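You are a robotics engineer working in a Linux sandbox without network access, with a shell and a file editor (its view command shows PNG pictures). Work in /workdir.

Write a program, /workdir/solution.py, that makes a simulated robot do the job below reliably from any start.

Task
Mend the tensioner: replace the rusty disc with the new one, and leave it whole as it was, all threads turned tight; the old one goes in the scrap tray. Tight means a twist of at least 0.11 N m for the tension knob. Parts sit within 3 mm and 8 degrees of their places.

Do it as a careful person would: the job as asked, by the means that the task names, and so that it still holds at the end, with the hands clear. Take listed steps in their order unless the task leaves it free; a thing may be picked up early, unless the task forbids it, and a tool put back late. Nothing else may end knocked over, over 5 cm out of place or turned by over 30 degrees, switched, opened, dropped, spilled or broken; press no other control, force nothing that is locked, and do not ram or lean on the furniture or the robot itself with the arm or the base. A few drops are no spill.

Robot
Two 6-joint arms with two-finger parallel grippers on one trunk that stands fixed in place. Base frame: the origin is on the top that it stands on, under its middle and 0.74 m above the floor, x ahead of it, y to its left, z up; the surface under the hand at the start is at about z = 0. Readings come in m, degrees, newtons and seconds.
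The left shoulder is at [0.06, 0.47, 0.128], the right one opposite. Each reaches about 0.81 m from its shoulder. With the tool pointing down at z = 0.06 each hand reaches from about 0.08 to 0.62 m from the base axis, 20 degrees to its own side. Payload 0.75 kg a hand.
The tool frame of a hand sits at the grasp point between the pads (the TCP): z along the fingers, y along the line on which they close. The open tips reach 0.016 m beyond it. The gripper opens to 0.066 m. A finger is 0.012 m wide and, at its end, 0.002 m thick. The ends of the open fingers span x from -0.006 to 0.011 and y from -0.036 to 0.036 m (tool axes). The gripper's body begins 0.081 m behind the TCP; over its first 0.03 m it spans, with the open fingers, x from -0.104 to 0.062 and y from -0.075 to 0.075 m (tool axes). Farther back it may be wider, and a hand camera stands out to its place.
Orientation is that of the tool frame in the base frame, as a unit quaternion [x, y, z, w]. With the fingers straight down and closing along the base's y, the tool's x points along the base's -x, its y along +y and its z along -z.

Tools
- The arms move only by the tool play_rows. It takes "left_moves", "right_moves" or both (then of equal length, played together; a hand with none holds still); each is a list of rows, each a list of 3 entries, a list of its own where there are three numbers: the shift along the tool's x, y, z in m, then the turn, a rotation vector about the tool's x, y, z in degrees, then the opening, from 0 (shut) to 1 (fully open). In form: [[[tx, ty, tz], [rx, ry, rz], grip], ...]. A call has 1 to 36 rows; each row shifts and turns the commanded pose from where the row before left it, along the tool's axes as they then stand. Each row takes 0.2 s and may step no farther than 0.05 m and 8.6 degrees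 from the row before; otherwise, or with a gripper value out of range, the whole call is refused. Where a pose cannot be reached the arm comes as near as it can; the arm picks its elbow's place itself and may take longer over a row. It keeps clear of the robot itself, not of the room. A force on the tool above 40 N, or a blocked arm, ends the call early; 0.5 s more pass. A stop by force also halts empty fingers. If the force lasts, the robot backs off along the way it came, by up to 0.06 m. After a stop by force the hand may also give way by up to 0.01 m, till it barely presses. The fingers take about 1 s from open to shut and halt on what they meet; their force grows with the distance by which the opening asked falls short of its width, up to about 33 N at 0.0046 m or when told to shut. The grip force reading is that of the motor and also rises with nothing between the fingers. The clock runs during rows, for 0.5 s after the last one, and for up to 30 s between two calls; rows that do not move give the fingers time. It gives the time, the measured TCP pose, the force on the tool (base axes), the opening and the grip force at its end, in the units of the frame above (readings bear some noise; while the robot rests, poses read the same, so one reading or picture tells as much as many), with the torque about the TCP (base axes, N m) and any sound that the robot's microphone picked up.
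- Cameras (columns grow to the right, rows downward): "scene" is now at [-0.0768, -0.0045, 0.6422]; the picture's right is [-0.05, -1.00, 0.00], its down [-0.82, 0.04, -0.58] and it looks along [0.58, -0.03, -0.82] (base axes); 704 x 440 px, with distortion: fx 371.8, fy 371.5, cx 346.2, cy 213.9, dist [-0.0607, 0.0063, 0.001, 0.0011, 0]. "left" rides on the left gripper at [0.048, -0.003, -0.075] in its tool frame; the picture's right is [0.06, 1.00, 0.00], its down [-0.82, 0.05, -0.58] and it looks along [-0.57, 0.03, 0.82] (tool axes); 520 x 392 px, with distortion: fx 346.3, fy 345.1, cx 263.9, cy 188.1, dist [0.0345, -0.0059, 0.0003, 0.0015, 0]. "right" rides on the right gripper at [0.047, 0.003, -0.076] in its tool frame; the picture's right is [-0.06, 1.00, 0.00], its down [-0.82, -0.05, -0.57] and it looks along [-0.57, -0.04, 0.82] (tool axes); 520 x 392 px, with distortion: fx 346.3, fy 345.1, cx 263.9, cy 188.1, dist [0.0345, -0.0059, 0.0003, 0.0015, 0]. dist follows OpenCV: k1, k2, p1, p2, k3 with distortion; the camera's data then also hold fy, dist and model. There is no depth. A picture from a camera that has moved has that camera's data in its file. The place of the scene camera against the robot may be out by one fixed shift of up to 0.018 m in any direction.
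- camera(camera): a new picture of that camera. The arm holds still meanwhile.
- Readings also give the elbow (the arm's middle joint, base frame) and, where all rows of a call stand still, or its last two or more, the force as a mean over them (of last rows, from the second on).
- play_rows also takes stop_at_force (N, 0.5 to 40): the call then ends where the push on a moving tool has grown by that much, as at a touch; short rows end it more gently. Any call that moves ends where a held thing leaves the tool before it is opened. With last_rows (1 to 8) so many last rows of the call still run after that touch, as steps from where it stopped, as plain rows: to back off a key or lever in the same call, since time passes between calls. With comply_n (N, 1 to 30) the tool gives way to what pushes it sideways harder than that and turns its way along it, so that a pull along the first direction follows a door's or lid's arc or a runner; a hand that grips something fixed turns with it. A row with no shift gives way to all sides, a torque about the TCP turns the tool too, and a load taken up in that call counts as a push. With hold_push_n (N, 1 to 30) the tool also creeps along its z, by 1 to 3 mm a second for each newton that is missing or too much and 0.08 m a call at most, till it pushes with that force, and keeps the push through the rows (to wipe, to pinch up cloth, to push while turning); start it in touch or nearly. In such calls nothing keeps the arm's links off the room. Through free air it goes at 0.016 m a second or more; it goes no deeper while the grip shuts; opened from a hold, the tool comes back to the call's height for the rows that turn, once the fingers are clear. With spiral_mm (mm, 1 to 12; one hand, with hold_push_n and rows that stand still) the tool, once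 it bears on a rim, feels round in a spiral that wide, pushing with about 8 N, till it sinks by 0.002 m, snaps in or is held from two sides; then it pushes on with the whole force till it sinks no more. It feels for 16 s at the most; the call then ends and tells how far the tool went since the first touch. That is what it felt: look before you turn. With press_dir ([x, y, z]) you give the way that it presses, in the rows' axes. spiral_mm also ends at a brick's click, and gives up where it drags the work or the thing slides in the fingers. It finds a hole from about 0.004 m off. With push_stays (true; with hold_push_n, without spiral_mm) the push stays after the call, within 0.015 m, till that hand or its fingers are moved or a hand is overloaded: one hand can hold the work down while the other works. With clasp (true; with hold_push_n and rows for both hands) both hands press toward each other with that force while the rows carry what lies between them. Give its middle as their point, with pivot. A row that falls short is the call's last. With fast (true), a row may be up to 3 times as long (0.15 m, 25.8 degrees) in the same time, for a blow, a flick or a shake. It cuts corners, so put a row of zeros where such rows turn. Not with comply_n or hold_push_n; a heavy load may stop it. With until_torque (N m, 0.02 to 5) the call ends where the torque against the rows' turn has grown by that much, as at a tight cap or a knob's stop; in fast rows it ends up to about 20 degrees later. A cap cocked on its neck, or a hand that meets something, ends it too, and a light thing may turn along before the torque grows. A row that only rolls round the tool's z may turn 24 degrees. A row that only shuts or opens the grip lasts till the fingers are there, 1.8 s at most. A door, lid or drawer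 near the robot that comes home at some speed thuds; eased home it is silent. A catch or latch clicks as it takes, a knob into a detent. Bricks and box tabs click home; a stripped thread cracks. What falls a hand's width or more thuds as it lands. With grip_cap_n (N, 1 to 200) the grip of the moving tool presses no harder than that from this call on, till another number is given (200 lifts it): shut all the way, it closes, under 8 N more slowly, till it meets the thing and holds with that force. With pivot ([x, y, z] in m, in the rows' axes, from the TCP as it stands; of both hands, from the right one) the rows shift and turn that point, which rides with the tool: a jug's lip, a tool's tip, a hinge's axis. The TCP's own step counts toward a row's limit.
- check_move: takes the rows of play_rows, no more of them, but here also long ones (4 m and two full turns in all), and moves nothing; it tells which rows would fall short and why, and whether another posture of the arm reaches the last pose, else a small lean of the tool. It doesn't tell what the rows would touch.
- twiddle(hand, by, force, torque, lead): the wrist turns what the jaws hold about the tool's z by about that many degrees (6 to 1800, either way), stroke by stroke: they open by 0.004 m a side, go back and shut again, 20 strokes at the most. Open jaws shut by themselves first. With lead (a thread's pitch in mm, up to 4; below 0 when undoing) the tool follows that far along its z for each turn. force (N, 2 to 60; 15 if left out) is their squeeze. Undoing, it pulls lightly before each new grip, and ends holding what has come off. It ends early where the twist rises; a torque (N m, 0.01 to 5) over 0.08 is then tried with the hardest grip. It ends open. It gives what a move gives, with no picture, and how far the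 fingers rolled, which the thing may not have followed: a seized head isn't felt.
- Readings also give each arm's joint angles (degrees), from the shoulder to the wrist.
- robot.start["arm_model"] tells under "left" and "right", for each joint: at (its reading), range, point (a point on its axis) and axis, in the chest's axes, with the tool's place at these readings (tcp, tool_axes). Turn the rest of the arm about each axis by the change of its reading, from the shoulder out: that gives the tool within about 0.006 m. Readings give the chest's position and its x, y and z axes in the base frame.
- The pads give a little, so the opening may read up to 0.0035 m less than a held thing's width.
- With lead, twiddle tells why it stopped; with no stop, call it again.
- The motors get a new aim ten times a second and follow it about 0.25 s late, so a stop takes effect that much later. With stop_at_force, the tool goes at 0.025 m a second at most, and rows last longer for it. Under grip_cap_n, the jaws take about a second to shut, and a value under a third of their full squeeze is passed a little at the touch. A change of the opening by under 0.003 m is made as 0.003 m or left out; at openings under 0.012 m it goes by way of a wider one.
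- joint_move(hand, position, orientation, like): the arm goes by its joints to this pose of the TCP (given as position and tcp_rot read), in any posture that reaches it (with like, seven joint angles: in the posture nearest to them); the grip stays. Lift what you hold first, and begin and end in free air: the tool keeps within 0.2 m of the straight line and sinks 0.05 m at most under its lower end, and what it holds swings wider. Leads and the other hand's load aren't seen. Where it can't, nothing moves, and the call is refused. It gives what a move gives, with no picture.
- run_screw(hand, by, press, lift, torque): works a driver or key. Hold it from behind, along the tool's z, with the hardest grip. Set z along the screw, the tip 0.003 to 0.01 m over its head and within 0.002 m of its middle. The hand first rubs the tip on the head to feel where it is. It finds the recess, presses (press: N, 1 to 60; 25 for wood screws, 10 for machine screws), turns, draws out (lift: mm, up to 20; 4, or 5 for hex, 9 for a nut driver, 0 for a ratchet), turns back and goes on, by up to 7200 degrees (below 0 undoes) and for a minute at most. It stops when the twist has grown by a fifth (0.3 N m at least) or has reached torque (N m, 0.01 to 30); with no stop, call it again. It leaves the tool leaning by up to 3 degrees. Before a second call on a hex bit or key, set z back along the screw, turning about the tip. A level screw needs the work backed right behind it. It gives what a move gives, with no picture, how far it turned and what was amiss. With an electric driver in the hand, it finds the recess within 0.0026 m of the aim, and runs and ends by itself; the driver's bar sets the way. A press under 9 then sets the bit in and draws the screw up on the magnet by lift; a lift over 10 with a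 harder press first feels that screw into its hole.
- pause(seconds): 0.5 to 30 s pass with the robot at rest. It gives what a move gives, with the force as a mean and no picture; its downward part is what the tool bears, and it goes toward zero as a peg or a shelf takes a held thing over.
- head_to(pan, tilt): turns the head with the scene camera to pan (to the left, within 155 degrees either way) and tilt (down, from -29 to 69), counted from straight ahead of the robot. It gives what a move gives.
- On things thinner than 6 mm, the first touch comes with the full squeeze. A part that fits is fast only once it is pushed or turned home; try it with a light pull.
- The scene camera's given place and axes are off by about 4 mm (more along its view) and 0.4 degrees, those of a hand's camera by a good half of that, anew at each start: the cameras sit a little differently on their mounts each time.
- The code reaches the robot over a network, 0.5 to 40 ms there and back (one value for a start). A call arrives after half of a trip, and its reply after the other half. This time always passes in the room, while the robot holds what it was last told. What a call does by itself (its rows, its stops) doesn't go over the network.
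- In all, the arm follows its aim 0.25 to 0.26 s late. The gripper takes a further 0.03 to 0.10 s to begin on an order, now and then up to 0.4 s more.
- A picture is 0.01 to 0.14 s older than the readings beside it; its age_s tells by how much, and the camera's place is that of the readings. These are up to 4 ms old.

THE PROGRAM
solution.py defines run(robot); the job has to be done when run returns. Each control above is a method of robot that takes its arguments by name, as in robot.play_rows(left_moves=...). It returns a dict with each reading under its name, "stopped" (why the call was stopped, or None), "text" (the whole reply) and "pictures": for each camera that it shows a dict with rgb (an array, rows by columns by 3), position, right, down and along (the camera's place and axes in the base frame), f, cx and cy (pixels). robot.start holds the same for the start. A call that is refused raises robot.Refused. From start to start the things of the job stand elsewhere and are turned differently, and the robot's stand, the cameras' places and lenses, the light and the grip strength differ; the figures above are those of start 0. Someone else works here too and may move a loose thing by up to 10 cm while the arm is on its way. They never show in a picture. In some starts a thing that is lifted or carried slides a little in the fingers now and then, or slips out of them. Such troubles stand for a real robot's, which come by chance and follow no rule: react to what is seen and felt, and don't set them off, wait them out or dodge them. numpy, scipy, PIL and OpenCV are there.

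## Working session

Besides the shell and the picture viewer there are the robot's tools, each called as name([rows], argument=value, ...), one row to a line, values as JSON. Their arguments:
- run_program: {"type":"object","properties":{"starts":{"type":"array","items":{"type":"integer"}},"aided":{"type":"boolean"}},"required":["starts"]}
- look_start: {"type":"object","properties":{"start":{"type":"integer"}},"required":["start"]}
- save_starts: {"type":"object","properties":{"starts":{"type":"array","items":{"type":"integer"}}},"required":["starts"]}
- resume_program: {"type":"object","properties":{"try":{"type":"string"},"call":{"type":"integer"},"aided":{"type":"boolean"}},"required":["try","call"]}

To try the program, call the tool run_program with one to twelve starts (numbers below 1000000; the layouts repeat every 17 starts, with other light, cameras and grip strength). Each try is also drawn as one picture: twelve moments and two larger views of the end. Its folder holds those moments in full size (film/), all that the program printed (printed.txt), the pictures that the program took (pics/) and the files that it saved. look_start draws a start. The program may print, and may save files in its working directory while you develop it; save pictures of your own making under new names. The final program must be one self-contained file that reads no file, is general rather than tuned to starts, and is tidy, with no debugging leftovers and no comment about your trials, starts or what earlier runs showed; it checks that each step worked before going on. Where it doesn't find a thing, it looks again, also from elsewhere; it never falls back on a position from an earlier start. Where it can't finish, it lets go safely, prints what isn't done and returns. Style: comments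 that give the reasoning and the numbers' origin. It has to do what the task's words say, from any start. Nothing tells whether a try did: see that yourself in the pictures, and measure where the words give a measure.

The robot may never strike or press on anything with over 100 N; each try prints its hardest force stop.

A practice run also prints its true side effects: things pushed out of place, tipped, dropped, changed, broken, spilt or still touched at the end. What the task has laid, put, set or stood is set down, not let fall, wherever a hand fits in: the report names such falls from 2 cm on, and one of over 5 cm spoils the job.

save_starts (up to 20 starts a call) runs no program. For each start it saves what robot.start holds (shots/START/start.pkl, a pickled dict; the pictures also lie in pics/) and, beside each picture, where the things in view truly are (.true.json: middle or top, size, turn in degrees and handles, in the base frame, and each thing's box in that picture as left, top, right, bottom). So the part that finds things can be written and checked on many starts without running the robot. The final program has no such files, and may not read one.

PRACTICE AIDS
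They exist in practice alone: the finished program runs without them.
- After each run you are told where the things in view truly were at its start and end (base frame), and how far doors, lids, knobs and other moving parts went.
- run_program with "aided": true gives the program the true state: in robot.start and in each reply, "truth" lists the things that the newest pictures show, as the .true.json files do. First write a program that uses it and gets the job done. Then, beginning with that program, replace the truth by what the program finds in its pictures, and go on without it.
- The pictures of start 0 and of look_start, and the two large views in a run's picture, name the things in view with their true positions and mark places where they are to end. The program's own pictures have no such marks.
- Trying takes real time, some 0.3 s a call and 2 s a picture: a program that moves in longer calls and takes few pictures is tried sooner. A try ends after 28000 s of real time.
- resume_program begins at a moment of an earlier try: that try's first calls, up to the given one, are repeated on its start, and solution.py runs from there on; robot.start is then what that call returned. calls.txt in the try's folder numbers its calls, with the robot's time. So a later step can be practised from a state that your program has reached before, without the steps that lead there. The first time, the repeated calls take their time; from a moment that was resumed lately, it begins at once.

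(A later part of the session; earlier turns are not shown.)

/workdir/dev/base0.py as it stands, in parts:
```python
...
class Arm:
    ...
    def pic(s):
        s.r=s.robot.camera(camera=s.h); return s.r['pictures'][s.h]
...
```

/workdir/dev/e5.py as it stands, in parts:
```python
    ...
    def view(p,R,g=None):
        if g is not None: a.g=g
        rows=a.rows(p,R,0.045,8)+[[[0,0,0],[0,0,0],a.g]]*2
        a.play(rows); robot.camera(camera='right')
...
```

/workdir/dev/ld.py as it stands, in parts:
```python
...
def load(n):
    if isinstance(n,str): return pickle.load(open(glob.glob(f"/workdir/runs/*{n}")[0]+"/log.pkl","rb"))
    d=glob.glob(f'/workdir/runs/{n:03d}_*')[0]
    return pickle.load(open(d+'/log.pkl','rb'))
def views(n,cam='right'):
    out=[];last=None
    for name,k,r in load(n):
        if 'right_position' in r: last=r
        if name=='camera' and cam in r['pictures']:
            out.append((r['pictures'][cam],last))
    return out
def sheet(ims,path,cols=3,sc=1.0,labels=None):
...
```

View /tmp/s.png

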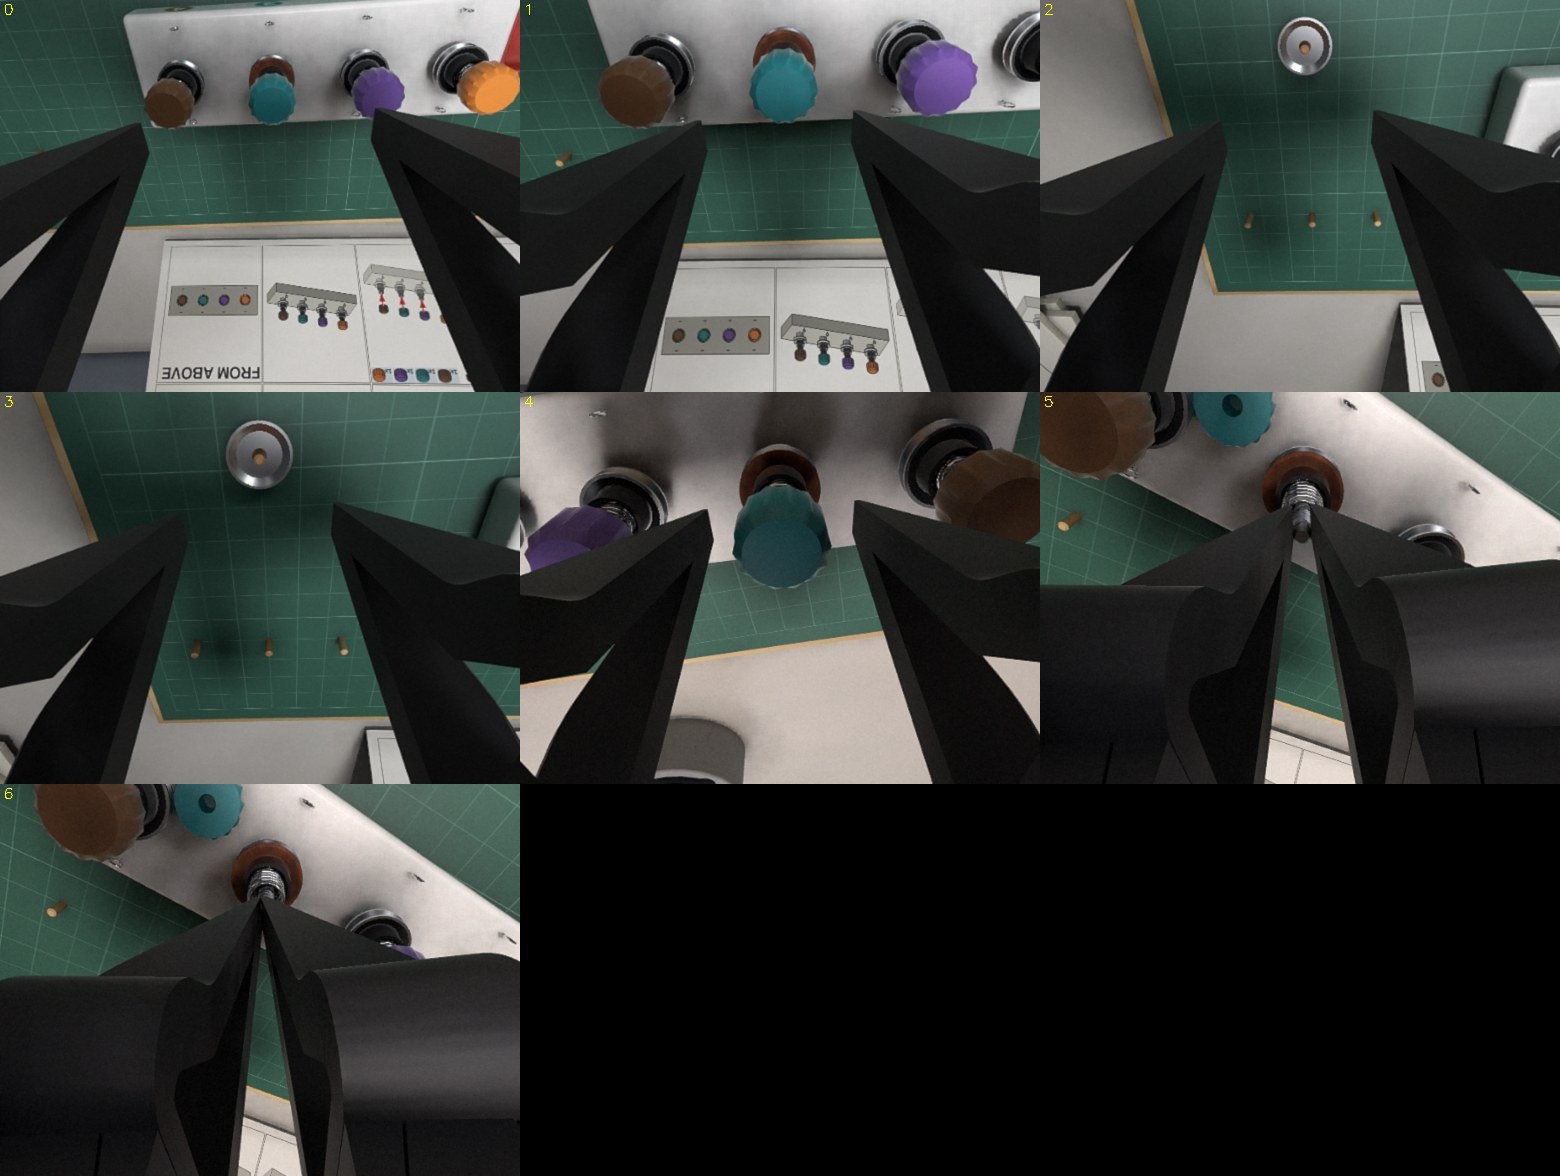

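```bash
mkdir -p /workdir/src && cd /workdir && cat > src/a_head.py <<'E'
"""Mend the yarn tensioner: swap its rusty disc for the new one."""
import itertools

import cv2
import numpy as np
from scipy.spatial.transform import Rotation

MM = 0.001
DEG = np.pi / 180
UP = np.array([0.0, 0.0, 1.0])
inv = np.linalg.inv

# ---------------------------------------------------------------------------
# Sizes of the kit, measured in calibrated pictures. A part's frame has its
# origin in the middle of its underside; the deck's y runs along the posts.
# ---------------------------------------------------------------------------
MAT_TOP = 9 * MM
DECK_HALF = np.array([40, 125, 15]) * MM
DECK_EDGE = 4 * MM                                # radius of its rounded edges
POST_Y = np.array([90, 30, -30, -90]) * MM
KNOB_COLOURS = ("orange", "purple", "teal", "brown")   # in the order of POST_Y
POST_TOP = 84 * MM                                # heights over the deck's foot
DISC_SEAT, CUP_SEAT, KNOB_SEAT = 46 * MM, 48 * MM, 73 * MM
STAND_TOP = 19 * MM                               # where the spare disc lies

# Round parts as rings of (radius, height).
KNOB = np.array([(12.45, 0), (13.25, 12.8), (10.5, 16.7)]) * MM
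DISC = np.array([(10.25, 0), (15, 3.2)]) * MM
CUP = np.array([(10, 0), (10, 11)]) * MM

# Colours after white balance: ranges of hue (degrees), saturation and value.
COLOURS = {
    "mat": ((115, 170), (0.17, 1), (0.07, 9)),
    "white": ((0, 360), (0, 0.2), (0.27, 9)),
    "orange": ((15, 40), (0.55, 1), (0.2, 9)),
    "purple": ((250, 300), (0.25, 1), (0.15, 9)),
    "teal": ((168, 205), (0.3, 1), (0.13, 9)),
    "brown": ((8, 40), (0.35, 1), (0.13, 9)),
    "rust": ((5, 32), (0.45, 1), (0.1, 9)),
    "red": ((345, 372), (0.45, 1), (0.12, 9)),
}


def unit(v):
    return v / np.linalg.norm(v, axis=-1, keepdims=True)


def turn(x=0.0, y=0.0, z=0.0):
    """Rotation matrix of a rotation vector in radians."""
    return Rotation.from_rotvec([x, y, z]).as_matrix()


def rotvec(matrix):
    return Rotation.from_matrix(matrix[:3, :3]).as_rotvec()


def pose(at=(0, 0, 0), axes=np.eye(3)):
    frame = np.eye(4)
    frame[:3, :3], frame[:3, 3] = axes, at
    return frame


def apply(frame, points):
    return np.asarray(points) @ frame[:3, :3].T + frame[:3, 3]


def raised(frame, height):
    return pose(frame[:3, 3] + height * UP, frame[:3, :3])


def heading(frame):
    """Turn of a frame about the vertical, read from its y axis."""
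    return np.arctan2(-frame[0, 1], frame[1, 1])


def tilt(frame):
    return np.arccos(np.clip(frame[2, 2], -1, 1))


E
cat > src/b_see.py <<'E'
# ---------------------------------------------------------------------------
# Seeing: outlines of known shapes are fitted to colour edges.
# ---------------------------------------------------------------------------
def is_colour(rgb, names):
    """Which RGB values have one of the named colours; 'not x' negates."""
    flat = np.ascontiguousarray(rgb.reshape(-1, 1, 3) / 255, np.float32)
    hue, sat, val = np.moveaxis(cv2.cvtColor(flat, cv2.COLOR_RGB2HSV).reshape(rgb.shape), -1, 0)
    hit = np.zeros(hue.shape, bool)
    for name in names.replace("not ", "").split():
        if name == "black":
            hit |= (val < 0.27) & (sat * val < 0.05)
            continue
        (h0, h1), (s0, s1), (v0, v1) = COLOURS[name]
        hit |= ((hue - h0) % 360 <= h1 - h0) & (sat >= s0) & (sat <= s1) & (val >= v0) & (val <= v1)
    return ~hit if names.startswith("not ") else hit


def white_balance(rgb):
    """Channel gains that make the bright, nearly grey pixels grey."""
    rgb = rgb.reshape(-1, 3).astype(np.float32)
    top = rgb.max(1)
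    grey = rgb[(top >= np.percentile(top, 75)) & (top < 250) & (top - rgb.min(1) < 0.3 * top)]
    white = np.median(grey, 0) if len(grey) > 200 else np.ones(3, np.float32)
    return white.mean() / white


class Picture:
    """A picture with its lens and the camera's pose (right, down, along)."""

    def __init__(self, data, frame, gains):
        self.rgb = data["rgb"].astype(np.float32) * gains
        self.frame = frame
        self.lens = np.array([[data["f"], 0, data["cx"]], [0, data["fy"], data["cy"]], [0, 0, 1]])
        self.dist = np.array(data["dist"], float)
        self.hidden = np.zeros(self.rgb.shape[:2], np.uint8)

    @property
    def eye(self):
        return self.frame[:3, 3]

    def project(self, points):
        local = apply(inv(self.frame), points)
        # Clipped, because the lens polynomial folds back far outside the view.
        x, y = np.moveaxis(np.clip(local[..., :2] / np.maximum(local[..., 2:], 1e-3), -1.6, 1.6), -1, 0)
        k1, k2, p1, p2, k3 = self.dist
        r2 = x * x + y * y
        scale = 1 + r2 * (k1 + r2 * (k2 + r2 * k3))
        bent = np.stack([x * scale + 2 * p1 * x * y + p2 * (r2 + 2 * x * x),
                         y * scale + 2 * p2 * x * y + p1 * (r2 + 2 * y * y)], -1)
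        return bent * np.diag(self.lens)[:2] + self.lens[:2, 2]

    def on_plane(self, pixel, height):
        flat = cv2.undistortPoints(np.array([[pixel]], float), self.lens, self.dist).ravel()
        ray = self.frame[:3, :3] @ np.append(flat, 1)
        return self.eye + ray * (height - self.eye[2]) / ray[2]

    def sample(self, pixels, image=None):
        pixels = pixels.astype(np.float32)
        return cv2.remap(self.rgb if image is None else image, pixels[..., 0], pixels[..., 1], cv2.INTER_LINEAR)

    def shows(self, pixels):
        """Which pixels lie inside the picture and are not behind the hand."""
        rows, cols = self.hidden.shape
        u, v = np.moveaxis(np.rint(pixels).astype(int), -1, 0)
        inside = (u > 2) & (u < cols - 3) & (v > 2) & (v < rows - 3)
        return inside & (self.hidden[np.clip(v, 0, rows - 1), np.clip(u, 0, cols - 1)] == 0)

    def cover(self, points, image=None, margin=2):
        """Paint the convex outline of some points into a mask (default: hidden)."""
        image = self.hidden if image is None else image
        hull = cv2.convexHull(np.rint(self.project(points)).astype(np.int32))
        cv2.fillConvexPoly(image, hull, 1)
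        cv2.polylines(image, [hull], True, 1, 2 * margin + 1)
        return image

    def blobs(self, colour, height, radius):
        """Middles, on a level plane, of the patches about as big as a ball of that radius."""
        mask = (is_colour(self.rgb, colour) & (self.hidden == 0)).astype(np.uint8)
        mask = cv2.morphologyEx(mask, cv2.MORPH_OPEN, np.ones((3, 3), np.uint8))
        _, _, stats, middles = cv2.connectedComponentsWithStats(mask)
        found = []
        for area, pixel in zip(stats[1:, cv2.CC_STAT_AREA], middles[1:]):
            point = self.on_plane(pixel, height)
            depth = (point - self.eye) @ self.frame[:3, 2]
            share = area / (np.pi * (radius * self.lens[0, 0] / depth) ** 2)
            if depth > 0 and 0.3 < share < 2.5:
                found.append((abs(np.log(share)), point))
        return [point for _, point in sorted(found, key=lambda item: item[0])[:4]]

    def edges(self, pixels, normals, inside, outside, reach):
        """Offsets along the normals to the edge between two colours, and which were found."""
        steps = np.arange(-reach - 4, reach + 4.01, 0.5)
        line = pixels[:, None] + normals[:, None] * steps[:, None]
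        sideways = (normals[:, ::-1] * [1, -1])[:, None]
        profile = sum(self.sample(line + k * sideways) for k in (-1, 0, 1)) / 3
        mid = np.arange(8, len(steps) - 8)
        before, after = (sum(profile[:, mid + side * k] for k in (3, 4, 5)) / 3 for side in (-1, 1))
        score = np.linalg.norm(profile[:, mid + 1] - profile[:, mid - 1], axis=-1)
        score *= is_colour(before, inside) * is_colour(after, outside) * self.shows(line[:, mid])
        score *= np.exp(-0.5 * (steps[mid] / reach) ** 2)
        best, row = score.argmax(1), np.arange(len(pixels))
        jump = (after - before)[row, best]
        found = (score[row, best] > 3) & (np.linalg.norm(jump, axis=1) > 12)
        # The middle of the colour's slope gives the edge to a fraction of a pixel.
        around = np.arange(-3, 4)
        near = mid[best][:, None] + around
        slope = profile[row[:, None], near + 1] - profile[row[:, None], near - 1]
        weight = np.maximum((slope * jump[:, None]).sum(-1), 0) ** 2
        return steps[mid[best]] + 0.5 * (weight * around).sum(1) / (weight.sum(1) + 1e-6), found


def ring_points(rings, count=16):
    angle = np.linspace(0, 2 * np.pi, count, endpoint=False)
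    return np.array([(r * np.cos(a), r * np.sin(a), z) for r, z in rings for a in angle])


def round_outline(rings, eye, count=48):
    """Silhouette points and normals of a convex round body, seen from eye."""
    radii, heights = rings.T
    sight = unit(heights.mean() * UP - eye)
    across = unit(np.cross(sight, [0.3, 1, 0]))
    angle = np.linspace(0, 2 * np.pi, count, endpoint=False)[:, None]
    normals = np.cos(angle) * across + np.sin(angle) * np.cross(sight, across)
    for _ in range(4):
        flat = np.linalg.norm(normals[:, :2], axis=1, keepdims=True) + 1e-9
        ring = (normals[:, 2:] * heights + flat * radii).argmax(1)
        points = np.c_[normals[:, :2] / flat * radii[ring, None], heights[ring]]
        ray = unit(points - eye)
        normals = unit(normals - ray * (normals * ray).sum(1, keepdims=True))
    return points, normals


def box_outline(eye):
    """Silhouette of the deck's rounded box, without its foot, which lies in shadow."""
    core, middle = DECK_HALF - DECK_EDGE, DECK_HALF[2] * UP
    points, normals = [], []
    for axis, count in enumerate((24, 72, 6)):
        others = [(axis + 1) % 3, (axis + 2) % 3]
        for signs in itertools.product((-1, 1), repeat=2):
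            spine = np.zeros((count, 3))
            spine[:, axis] = np.linspace(-1, 1, count + 2)[1:-1]
            spine[:, others] = signs
            spine = spine * core + middle
            sight = spine[0] - eye
            sight[axis] = 0
            sine = DECK_EDGE / np.linalg.norm(sight)
            normal = np.cross(unit(sight), np.eye(3)[axis])
            normal = normal * np.sign(normal[others] @ signs) * np.sqrt(1 - sine ** 2) - unit(sight) * sine
            if (normal[others] * signs > 0).all():
                edge = spine + DECK_EDGE * normal
                edge = edge[edge[:, 2] > 7 * MM]
                points.append(edge)
                normals.append(np.tile(normal, (len(edge), 1)))
    return np.concatenate(points), np.concatenate(normals)


def deck_shape(without=None):
    """The deck as a shape: a function from the eye to (points, normals, inside, outside)."""
    def shape(eye):
        yield *box_outline(eye), "white", "mat red"
        for post, colour in enumerate(KNOB_COLOURS):
            if post != without:
                seat = np.array([0, POST_Y[post], KNOB_SEAT])
                points, normals = round_outline(KNOB, eye - seat)
                yield points + seat, normals, colour, "mat white"
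    return shape


def round_shape(rings, inside, outside):
    return lambda eye: [(*round_outline(rings, eye), inside, outside)]


def deck_hull():
    box = np.array(list(itertools.product((-1, 1), (-1, 1), (0, 2)))) * DECK_HALF
    stack = ring_points([(16 * MM, 2 * DECK_HALF[2]), (16 * MM, KNOB_SEAT + KNOB[-1, 1])])
    return [box] + [stack + [0, y, 0] for y in POST_Y]


def fit(picture, shape, guess, slack, reach):
    """Move a shape from its guessed pose onto the picture's edges.

    slack says how far the guess may be out: x, y, z (m) and three turns (rad),
    in the shape's axes. reach is the first search distance in pixels. Returns
    the pose, the number of outline points that lie on an edge, and their share
    of those in view.
    """
    frame, moved = guess, np.zeros(6)
    stiffness = 1 / np.maximum(slack, 1e-7) ** 2
    reaches = [reach * 0.7 ** k for k in range(9) if reach * 0.7 ** k > 2] + [2, 2]
    for reach in reaches:
        rows, misses, in_view = [np.zeros((0, 6))], [np.zeros(0)], 0
        for points, normals, inside, outside in shape(apply(inv(frame), picture.eye)):
            pixels = picture.project(apply(frame, points))
            seen = picture.shows(pixels)
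            if not seen.any():
                continue
            points, normals, pixels = points[seen], normals[seen], pixels[seen]
            across = unit((normals @ frame[:3, :3].T @ picture.frame[:3, :3])[:, :2])
            scale = ((picture.project(apply(frame, points + 1e-5 * normals)) - pixels) * across).sum(1) / 1e-5
            miss, found = picture.edges(pixels, across, inside, outside, reach)
            rows.append((np.c_[normals, np.cross(points, normals)] * scale[:, None])[found])
            misses.append(miss[found])
            in_view += len(points)
        rows, misses = np.concatenate(rows), np.concatenate(misses)
        step = np.zeros(6)
        for _ in range(3):                        # reweighted, so that stray edges drop out
            weighted = rows.T / (1 + ((misses - rows @ step) / (reach / 3)) ** 2)
            step = np.linalg.solve(weighted @ rows + np.diag(stiffness), weighted @ misses - stiffness * moved)
        moved += step
        frame = frame @ pose(step[:3], turn(*step[3:]))
    good = int((np.abs(misses - rows @ step) < 1).sum())
    return frame, good, good / max(in_view, 1)


def search_deck(picture, without=None):
    """The deck's pose from any two of its knobs, or None."""
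    height = MAT_TOP + KNOB_SEAT + 10 * MM
    seen = [(post, point) for post, colour in enumerate(KNOB_COLOURS) if post != without
            for point in picture.blobs(colour, height, KNOB[1, 0])]
    guesses = []
    for (i, a), (j, b) in itertools.combinations(seen, 2):
        if i != j and abs(np.linalg.norm(a - b) / (POST_Y[i] - POST_Y[j]) - 1) < 0.2:
            along = unit(a - b)
            middle = (a + b - along * (POST_Y[i] + POST_Y[j])) / 2
            agree = {k for k, c in seen if np.linalg.norm(c - middle - along * POST_Y[k]) < 15 * MM}
            guess = pose([*middle[:2], MAT_TOP], turn(z=np.arctan2(-along[0], along[1])))
            guesses.append((len(agree), j - i, guess))
    # It may lie tilted by some degrees, with an end on something else.
    slack = np.r_[[8 * MM] * 3, [5 * DEG] * 3]
    reach = 10 * MM * picture.lens[0, 0] / (picture.eye[2] - height)
    fits = [fit(picture, deck_shape(without), guess, slack, reach)
            for _, _, guess in sorted(guesses, key=lambda item: item[:2], reverse=True)[:4]]
    fits = [found for found in fits if found[1] > 70 and found[2] > 0.3]
    return max(fits, key=lambda found: found[1])[0] if fits else None


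def finger_lines(width):
    """Straight edges of the fingers that the hand camera sees, in the tool frame.

    Each is (start, direction, length, outward side); fitted to hand pictures
    at several openings.
    """
    for side in (-1, 1):
        y = side * (width / 2 - 0.1 * MM)
        front, back = np.array([8.28 * MM, y, TIP]), np.array([-1.65 * MM, y, TIP])
        yield front, np.array([-1.0, 0, 0]), 10 * MM, [0, -side, 1]
        yield front + [0, side * 1.85 * MM, 0], np.array([0.2, side * 0.4416, -1]), 30 * MM, [1, 0, 1]
        yield back, np.array([-0.362, side * 0.102, -1]), 45 * MM, [0, -side, 0]


def finger_shape(width):
    def shape(eye):
        for start, direction, length, outward in finger_lines(width):
            points = start + direction * length * np.linspace(0.12, 0.88, 16)[:, None]
            normal = unit(np.cross(direction, start - eye))
            yield points, np.tile(normal * np.sign(normal @ outward), (16, 1)), "black", "not black"
    return shape


def hide_fingers(picture, tool, width):
    lines = list(finger_lines(width))
    for side, (_, upper, lower) in zip((-1, 1), (lines[:3], lines[3:])):
        corners = [upper[0], lower[0], upper[0] + upper[1] * 45 * MM, lower[0] + lower[1] * 85 * MM]
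        picture.cover(apply(tool, corners), margin=3)
        # Behind the tips the fingers widen and fill the picture's lower corners.
        base = [upper[0] + upper[1] * 30 * MM, lower[0] + lower[1] * 85 * MM]
        picture.cover(apply(tool, base + [corner + [0, side * 0.08, 0] for corner in base]), margin=3)


E
cat >> src/a_head.py <<'E'
TIP = 15.35 * MM        # the fingertips' distance beyond the TCP
E
cat > dev/lib.py <<'E'
import sys, glob, pickle, json, time
sys.path.insert(0,'/workdir/dev')
from ld import *
for f in sorted(glob.glob('/workdir/src/[a-y]_*.py')): exec(compile(open(f).read(),f,'exec'),globals())
def given(p):
    M=np.array([p['right'],p['down'],p['along']]).T; U,_,Vt=np.linalg.svd(M); return pose(p['position'],U@Vt)
def shot(n):
    st=pickle.load(open(f'/workdir/shots/{n}/start.pkl','rb'))
    tr=json.load(open(glob.glob(f'/workdir/shots/{n}/pics/*scene*.true.json')[0]))['things']
    return st,tr
SHOTS=sorted(int(d.split('/')[-1]) for d in glob.glob('/workdir/shots/*'))
def overlay(pic,items=(),sc=2,box=None):
    im=(255*np.clip(pic.rgb/255.,0,1)**0.7).astype('u1'); im[pic.hidden>0]=(im[pic.hidden>0]*0.7+[0,0,50]).astype('u1')
    im=cv2.resize(im,None,fx=sc,fy=sc,interpolation=cv2.INTER_CUBIC)
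    for shape,T in items:
        for P,N,a,b in shape(apply(inv(T),pic.eye)):
            for uv in pic.project(apply(T,P)): cv2.circle(im,tuple(int(v) for v in (uv+.5)*sc),1,(255,255,0),-1)
    if box is not None: im=im[box[1]*sc:box[3]*sc,box[0]*sc:box[2]*sc]
    return im
E
cat > /tmp/t1.py <<'E'
import sys; sys.path.insert(0,'/workdir/dev')
from lib import *
for n in SHOTS:
    st,tr=shot(n); p=st['pictures']['scene']; pic=Picture(p,given(p),white_balance(p['rgb']))
    t=time.time(); D=search_deck(pic); d=tr[0]
    if D is None: print(n,'NONE'); continue
    _,g,s=fit(pic,deck_shape(),D,np.full(6,1e-3),2)
    print(n,(apply(D,[0,0,0.042])-d['centre']).round(4)*1000,round(heading(D)/DEG-d['yaw']-90,1),round(tilt(D)/DEG,1),d['tilt'],g,round(s,2),round(time.time()-t,2),white_balance(p['rgb']).round(2))
E
python /tmp/t1.py
```

```text
0 [ 6.4 -7.8 -5.3] 0.4 0.5 0 245 0.76 0.17 [0.94 0.98 1.09]
1 [ 3.3 -5.   1.5] 0.1 0.2 0 245 0.76 0.16 [0.95 1.   1.06]
2 [-9.3  8.8  5.7] 0.2 0.3 0 246 0.76 0.16 [0.97 0.99 1.05]
3 [3.3 5.1 5. ] -0.6 0.5 0 239 0.74 0.14 [1.   0.99 1.  ]
4 [ 9.8 11.4  1.8] 0.4 0.3 0 232 0.72 0.15 [1.03 0.98 0.99]
5 [-12.2   1.5   1.1] 0.4 5.5 5 247 0.76 0.16 [0.95 0.98 1.08]
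6 [ 6.  -4.   0.3] 0.3 0.4 0 239 0.74 0.16 [0.99 0.98 1.03]
7 [ 4.1 -3.6 -3.1] -0.7 8.4 8 251 0.77 0.16 [0.95 0.99 1.06]
8 [ 4.5  2.4 -4.1] 0.3 4.5 4 245 0.76 0.16 [0.96 0.99 1.06]
9 [-6.4  3.3  2.8] -0.1 0.4 0 243 0.75 0.16 [0.96 0.98 1.07]
10 [ 6.5 -1.9 -4.8] -0.2 0.2 0 235 0.73 0.15 [1.   0.98 1.02]
11 [ 4.6 13.4  2.9] 0.0 0.6 0 235 0.73 0.16 [0.94 0.99 1.08]
12 [ 10.9  -1.8 -11.4] -0.1 0.1 0 241 0.74 0.16 [0.95 0.98 1.07]
13 [-13.9   1.6   0.7] -0.5 4.1 5 257 0.79 0.16 [0.99 0.98 1.03]
14 [-7.1 -4.4 -4.7] -0.3 0.6 0 228 0.7 0.17 [0.98 0.99 1.03]
15 [-4.6 -2.8  4.7] 0.3 0.2 0 239 0.74 0.18 [0.91 1.   1.11]
16 [ 1.7 15.4 -1.3] 0.2 0.5 0 235 0.73 0.12 [0.91 0.98 1.13]
17 [-2.5 -2.3  2.6] 0.5 0.4 0 237 0.73 0.17 [0.93 1.   1.09]
18 [-14.4  -6.6   7.7] -0.3 0.5 0 247 0.76 0.17 [1.   0.98 1.02]
19 [ 6.3 -8.3  2.3] -0.2 0.3 0 244 0.75 0.16 [0.98 0.99 1.02]
20 [-4.2  7.4 -1.3] 0.1 0.6 0 235 0.73 0.14 [1. 1. 1.]
21 [-14.2   8.5   3.7] 0.1 0.1 0 235 0.73 0.17 [0.97 1.   1.04]
22 [-1.9  1.  -5.6] 0.5 4.9 5 243 0.75 0.15 [0.92 0.99 1.1 ]
23 [-7.2  9.2 11.4] -0.2 0.5 0 251 0.77 0.15 [0.94 1.   1.08]
24 [-0.2 -4.8  2.4] -0.3 8.4 8 232 0.77 0.13 [0.95 0.99 1.07]
25 [11.4  5.6 -0.8] -0.3 4.4 4 251 0.77 0.14 [1.01 0.99 1.  ]
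26 [10.7 -8.6 -2.4] 0.3 0.2 0 241 0.74 0.15 [0.91 0.98 1.13]
27 [-12.2   2.8  -2.5] 0.4 0.4 0 233 0.72 0.16 [1.   0.96 1.04]
28 [0.5 4.5 0.3] 0.0 0.4 0 232 0.72 0.15 [0.94 0.98 1.08]
29 [12.2 -6.9 -6.7] -0.2 0.4 0 237 0.73 0.16 [0.93 0.99 1.09]
30 [-6.5 -9.  -7.5] -0.3 4.3 5 247 0.76 0.16 [0.99 0.98 1.03]
31 [-6.5 -4.6  4.6] -0.2 0.6 0 232 0.72 0.16 [0.93 1.   1.09]
32 [10.4  3.3  7.2] -0.1 0.4 0 237 0.73 0.16 [0.91 1.   1.11]
33 [ 8.9 -1.  -9.1] -0.2 0.3 0 250 0.77 0.14 [0.94 0.99 1.08]
41 [2.9 7.  0.7] -0.9 8.0 8 249 0.77 0.14 [0.95 0.99 1.07]
58 [ 3.4  6.9 -0.9] -0.3 8.4 8 251 0.77 0.17 [0.97 0.99 1.05]
1007 [13.8 -9.   6.1] 0.2 0.8 0 224 0.69 0.16 [0.96 0.99 1.06]
```

```bash
cd /workdir && cat > /tmp/t2.py <<'E'
import sys; sys.path.insert(0,'/workdir/dev')
from lib import *
def readpose(r,h='right'): return pose(r[h+'_position'],Rotation.from_quat(r[h+'_tcp_rot']).as_matrix())
ims=[]
for run in ['008_start5','008_start7','008_start13','008_start20',5]:
    st=load(run)[0][2]; V=views(run); tr=st['truth'][0]
    mount=inv(readpose(st))@given(st['pictures']['right'])
    g=white_balance(V[0][0]['rgb']); print(run,g,white_balance(st['pictures']['right']['rgb']),mount[:3,3])
    for p,r in [(st['pictures']['right'],st)]+V[:4]:
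        pic=Picture(p,mount,g); T,good,sh=fit(pic,finger_shape(r['right_grip_width']),pose(),np.r_[[5*MM]*3,[0.2*DEG]*3],20)
        print('  finger',T[:3,3]*1000,rotvec(T)/DEG,good,sh)
    mount=inv(T)@mount
    for k,(p,r) in enumerate(V[:2] if run!=5 else V):
        tool=readpose(r); pic=Picture(p,tool@mount,g); hide_fingers(pic,tool,r['right_grip_width'])
        D=search_deck(pic)
        if D is None: print('none',tool[:3,3]); continue
        D,good,sh=fit(pic,deck_shape(),D,np.r_[[5*MM]*3,[3*DEG]*3],4)
        rel=inv(D)@tool
        Dt=pose([*tr['centre'][:2],0.009])
        print(tool[:3,3],'shift',((Dt@rel)[:3,3]-tool[:3,3]).round(4)*1000,'E',(rotvec(Dt@rel@inv(tool))/DEG).round(2),good,round(sh,2))
        if run!=5 and len(ims)<6: ims.append(overlay(pic,[(deck_shape(),D),(finger_shape(r['right_grip_width']),tool)],1))
sheet(ims,'/tmp/s.png',3,1)
E
python /tmp/t2.py
```

```text
008_start5 [0.9327 0.9919 1.0873] [0.9349 0.995  1.0806] [ 0.0475  0.0027 -0.0763]
  finger [ 0.6794  0.6985 -1.3717] [-0.1437  0.0212  0.0227] 96 1.0
  finger [ 0.6675  0.6943 -1.3108] [-0.1594  0.0275  0.0393] 93 0.96875
  finger [ 0.7829  0.6889 -1.5474] [-0.1445  0.0008  0.0164] 81 0.84375
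  finger [ 0.7952  0.687  -1.6106] [-0.1406  0.0426  0.0322] 75 0.78125
  finger [ 0.7991  0.6997 -1.5277] [-0.139   0.0445  0.066 ] 78 0.8125
[ 0.1856 -0.0696  0.205 ] shift [-10.4  12.6  -7.6] E [-2.96 -1.2   0.58] 152 0.62
[ 0.2159 -0.0681  0.1502] shift [-7.7 10.3 -6.6] E [-3.08 -1.54  0.29] 112 0.63
008_start7 [0.9698 0.9897 1.0432] [0.9677 0.989  1.0465] [ 0.0461  0.0023 -0.0768]
  finger [-3.2647 -0.9527 -0.0649] [-0.0831  0.0096 -0.014 ] 95 0.9895833333333334
  finger [-3.2777 -0.9528 -0.0266] [-0.0872  0.0126 -0.0037] 94 0.9791666666666666
  finger [-3.2903 -0.9606  0.0874] [-0.0519  0.0005 -0.0328] 71 0.7395833333333334
  finger [-3.274  -0.9497 -0.0493] [-0.088   0.0122 -0.0201] 71 0.7395833333333334
  finger [-3.2896 -0.9397  0.0443] [-0.0944  0.0123 -0.0079] 75 0.78125
[ 0.2432 -0.1252  0.2004] shift [-22.7  -2.7 -10.7] E [ 0.35 -5.41 -3.92] 138 0.59
[ 0.2744 -0.1218  0.1496] shift [-15.8  -4.4  -6.3] E [ 0.33 -5.85 -4.45] 106 0.55
008_start13 [1.0146 0.9905 0.9952] [1.0139 0.9903 0.9961] [ 0.0479  0.0032 -0.0765]
  finger [-1.946  -0.8551  4.5856] [-0.1547  0.0359 -0.0209] 96 1.0
  finger [-1.9446 -0.8604  4.5744] [-0.1585  0.0229 -0.0265] 96 1.0
  finger [-1.8719 -0.8676  4.3802] [-0.1377  0.0198 -0.0129] 91 0.9479166666666666
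  finger [-1.9128 -0.8666  4.5279] [-0.1583  0.0475 -0.0184] 91 0.9479166666666666
  finger [-1.9044 -0.8631  4.545 ] [-0.1387  0.0447  0.0091] 73 0.7604166666666666
[ 0.2861 -0.1207  0.2071] shift [-1.7 17.6 -8. ] E [-4.01 -2.28  2.1 ] 175 0.64
[ 0.3169 -0.1194  0.1521] shift [-1.6 13.4 -8.3] E [-4.31 -2.25  2.3 ] 133 0.6
008_start20 [0.9883 0.9983 1.0137] [0.984  1.     1.0165] [ 0.0477  0.0027 -0.0763]
  finger [ 0.4425 -2.0745 -0.1596] [ 0.1482  0.0514 -0.1872] 96 1.0
  finger [ 0.4524 -2.0709 -0.1813] [ 0.14    0.0357 -0.1749] 95 0.9895833333333334
  finger [ 0.3774 -2.0574  0.0235] [ 0.1435  0.0604 -0.1875] 78 0.8125
  finger [ 0.366  -2.0519 -0.0025] [ 0.1132  0.0459 -0.1955] 87 0.90625
  finger [ 0.3606 -2.024   0.1938] [ 0.1063  0.0582 -0.0979] 66 0.6875
[ 0.2855 -0.0713  0.2068] shift [ 1.3 -2.2  0.1] E [-1.13 -0.63  0.63] 179 0.63
[ 0.313  -0.0692  0.1522] shift [ 1.4 -1.5 -0.2] E [-1.12 -0.48  0.66] 135 0.62
5 [0.9563 1.0051 1.0423] [0.9533 1.0049 1.0462] [ 0.0465  0.0022 -0.0767]
  finger [-0.5499 -1.2676 -0.1871] [ 0.0928  0.0354 -0.1156] 96 1.0
  finger [-0.5425 -1.2371 -0.2322] [ 0.0504  0.0255 -0.0872] 92 0.9583333333333334
  finger [-0.5543 -1.2444 -0.2081] [ 0.0584  0.0247 -0.0825] 84 0.875
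  finger [-0.5509 -1.2457 -0.1457] [ 0.0827  0.0415 -0.0804] 87 0.90625
  finger [-0.5678 -1.2576 -0.1072] [ 0.089   0.0332 -0.0917] 56 0.5833333333333334
[ 0.2052 -0.1202  0.2255] shift [ 0.5  1.2 -0.6] E [-0.22 -1.11  2.14] 175 0.68
[ 0.205  -0.1188  0.1663] shift [-0.9  2.2 -0.1] E [-0.23 -1.28  2.29] 125 0.66
[ 0.2313 -0.1194  0.1611] shift [-1.5  1.6 -1.8] E [-0.31 -0.97  2.37] 106 0.65
none [ 0.2345 -0.117   0.1323]
[ 0.2618 -0.1189  0.1272] shift [-2.5  2.1 -1.9] E [-0.36 -1.04  2.18] 86 0.57
[ 0.2637 -0.1203  0.1475] shift [-0.5  1.9 -2.5] E [-0.15 -1.01  2.28] 102 0.57
[ 0.2636 -0.1212  0.1274] shift [-0.1  1.1 -1.1] E [-0.12 -1.59  2.34] 156 0.78
[ 0.267  -0.1199  0.116 ] shift [-0.7  1.7 -1.6] E [-0.18 -0.6   1.98] 72 0.46
[ 0.2659 -0.1197  0.116 ] shift [-0.3  1.6 -1.7] E [-0.33 -0.87  1.83] 137 0.57
[ 0.2659 -0.1199  0.1155] shift [-0.   1.3 -1.4] E [-0.47 -0.83  2.25] 185 0.67
[ 0.2658 -0.1198  0.116 ] shift [-0.5  2.  -2.3] E [-0.55 -1.21  2.78] 93 0.58
[ 0.2655 -0.1202  0.1163] shift [ 0.2  1.9 -1.6] E [-0.27 -1.09  2.56] 117 0.67
[ 0.2658 -0.1205  0.1167] shift [ 0.2  2.1 -1.6] E [-0.38 -1.11  2.76] 119 0.63
none [ 0.265  -0.1784  0.1184]
[ 0.2668 -0.0331  0.1275] shift [-0.8 -0.1 -1.7] E [-0.22 -0.9   2.39] 84 0.5
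[ 0.24   -0.0279  0.1254] shift [ 0.6  1.8 -2.7] E [-0.03 -0.94  2.48] 84 0.55
none [ 0.2282 -0.2628  0.138 ]
none [ 0.229  -0.2635  0.0862]
none [ 0.2284 -0.2641  0.0564]
none [ 0.2285 -0.2642  0.0545]
none [ 0.2285 -0.2643  0.0542]
none [ 0.229  -0.2651  0.0536]
none [ 0.2281 -0.2646  0.0535]
none [ 0.2289 -0.2653  0.0534]
none [ 0.3659 -0.2697  0.1406]
none [ 0.3704 -0.2676  0.0657]
none [ 0.3312 -0.1221  0.1624]
```

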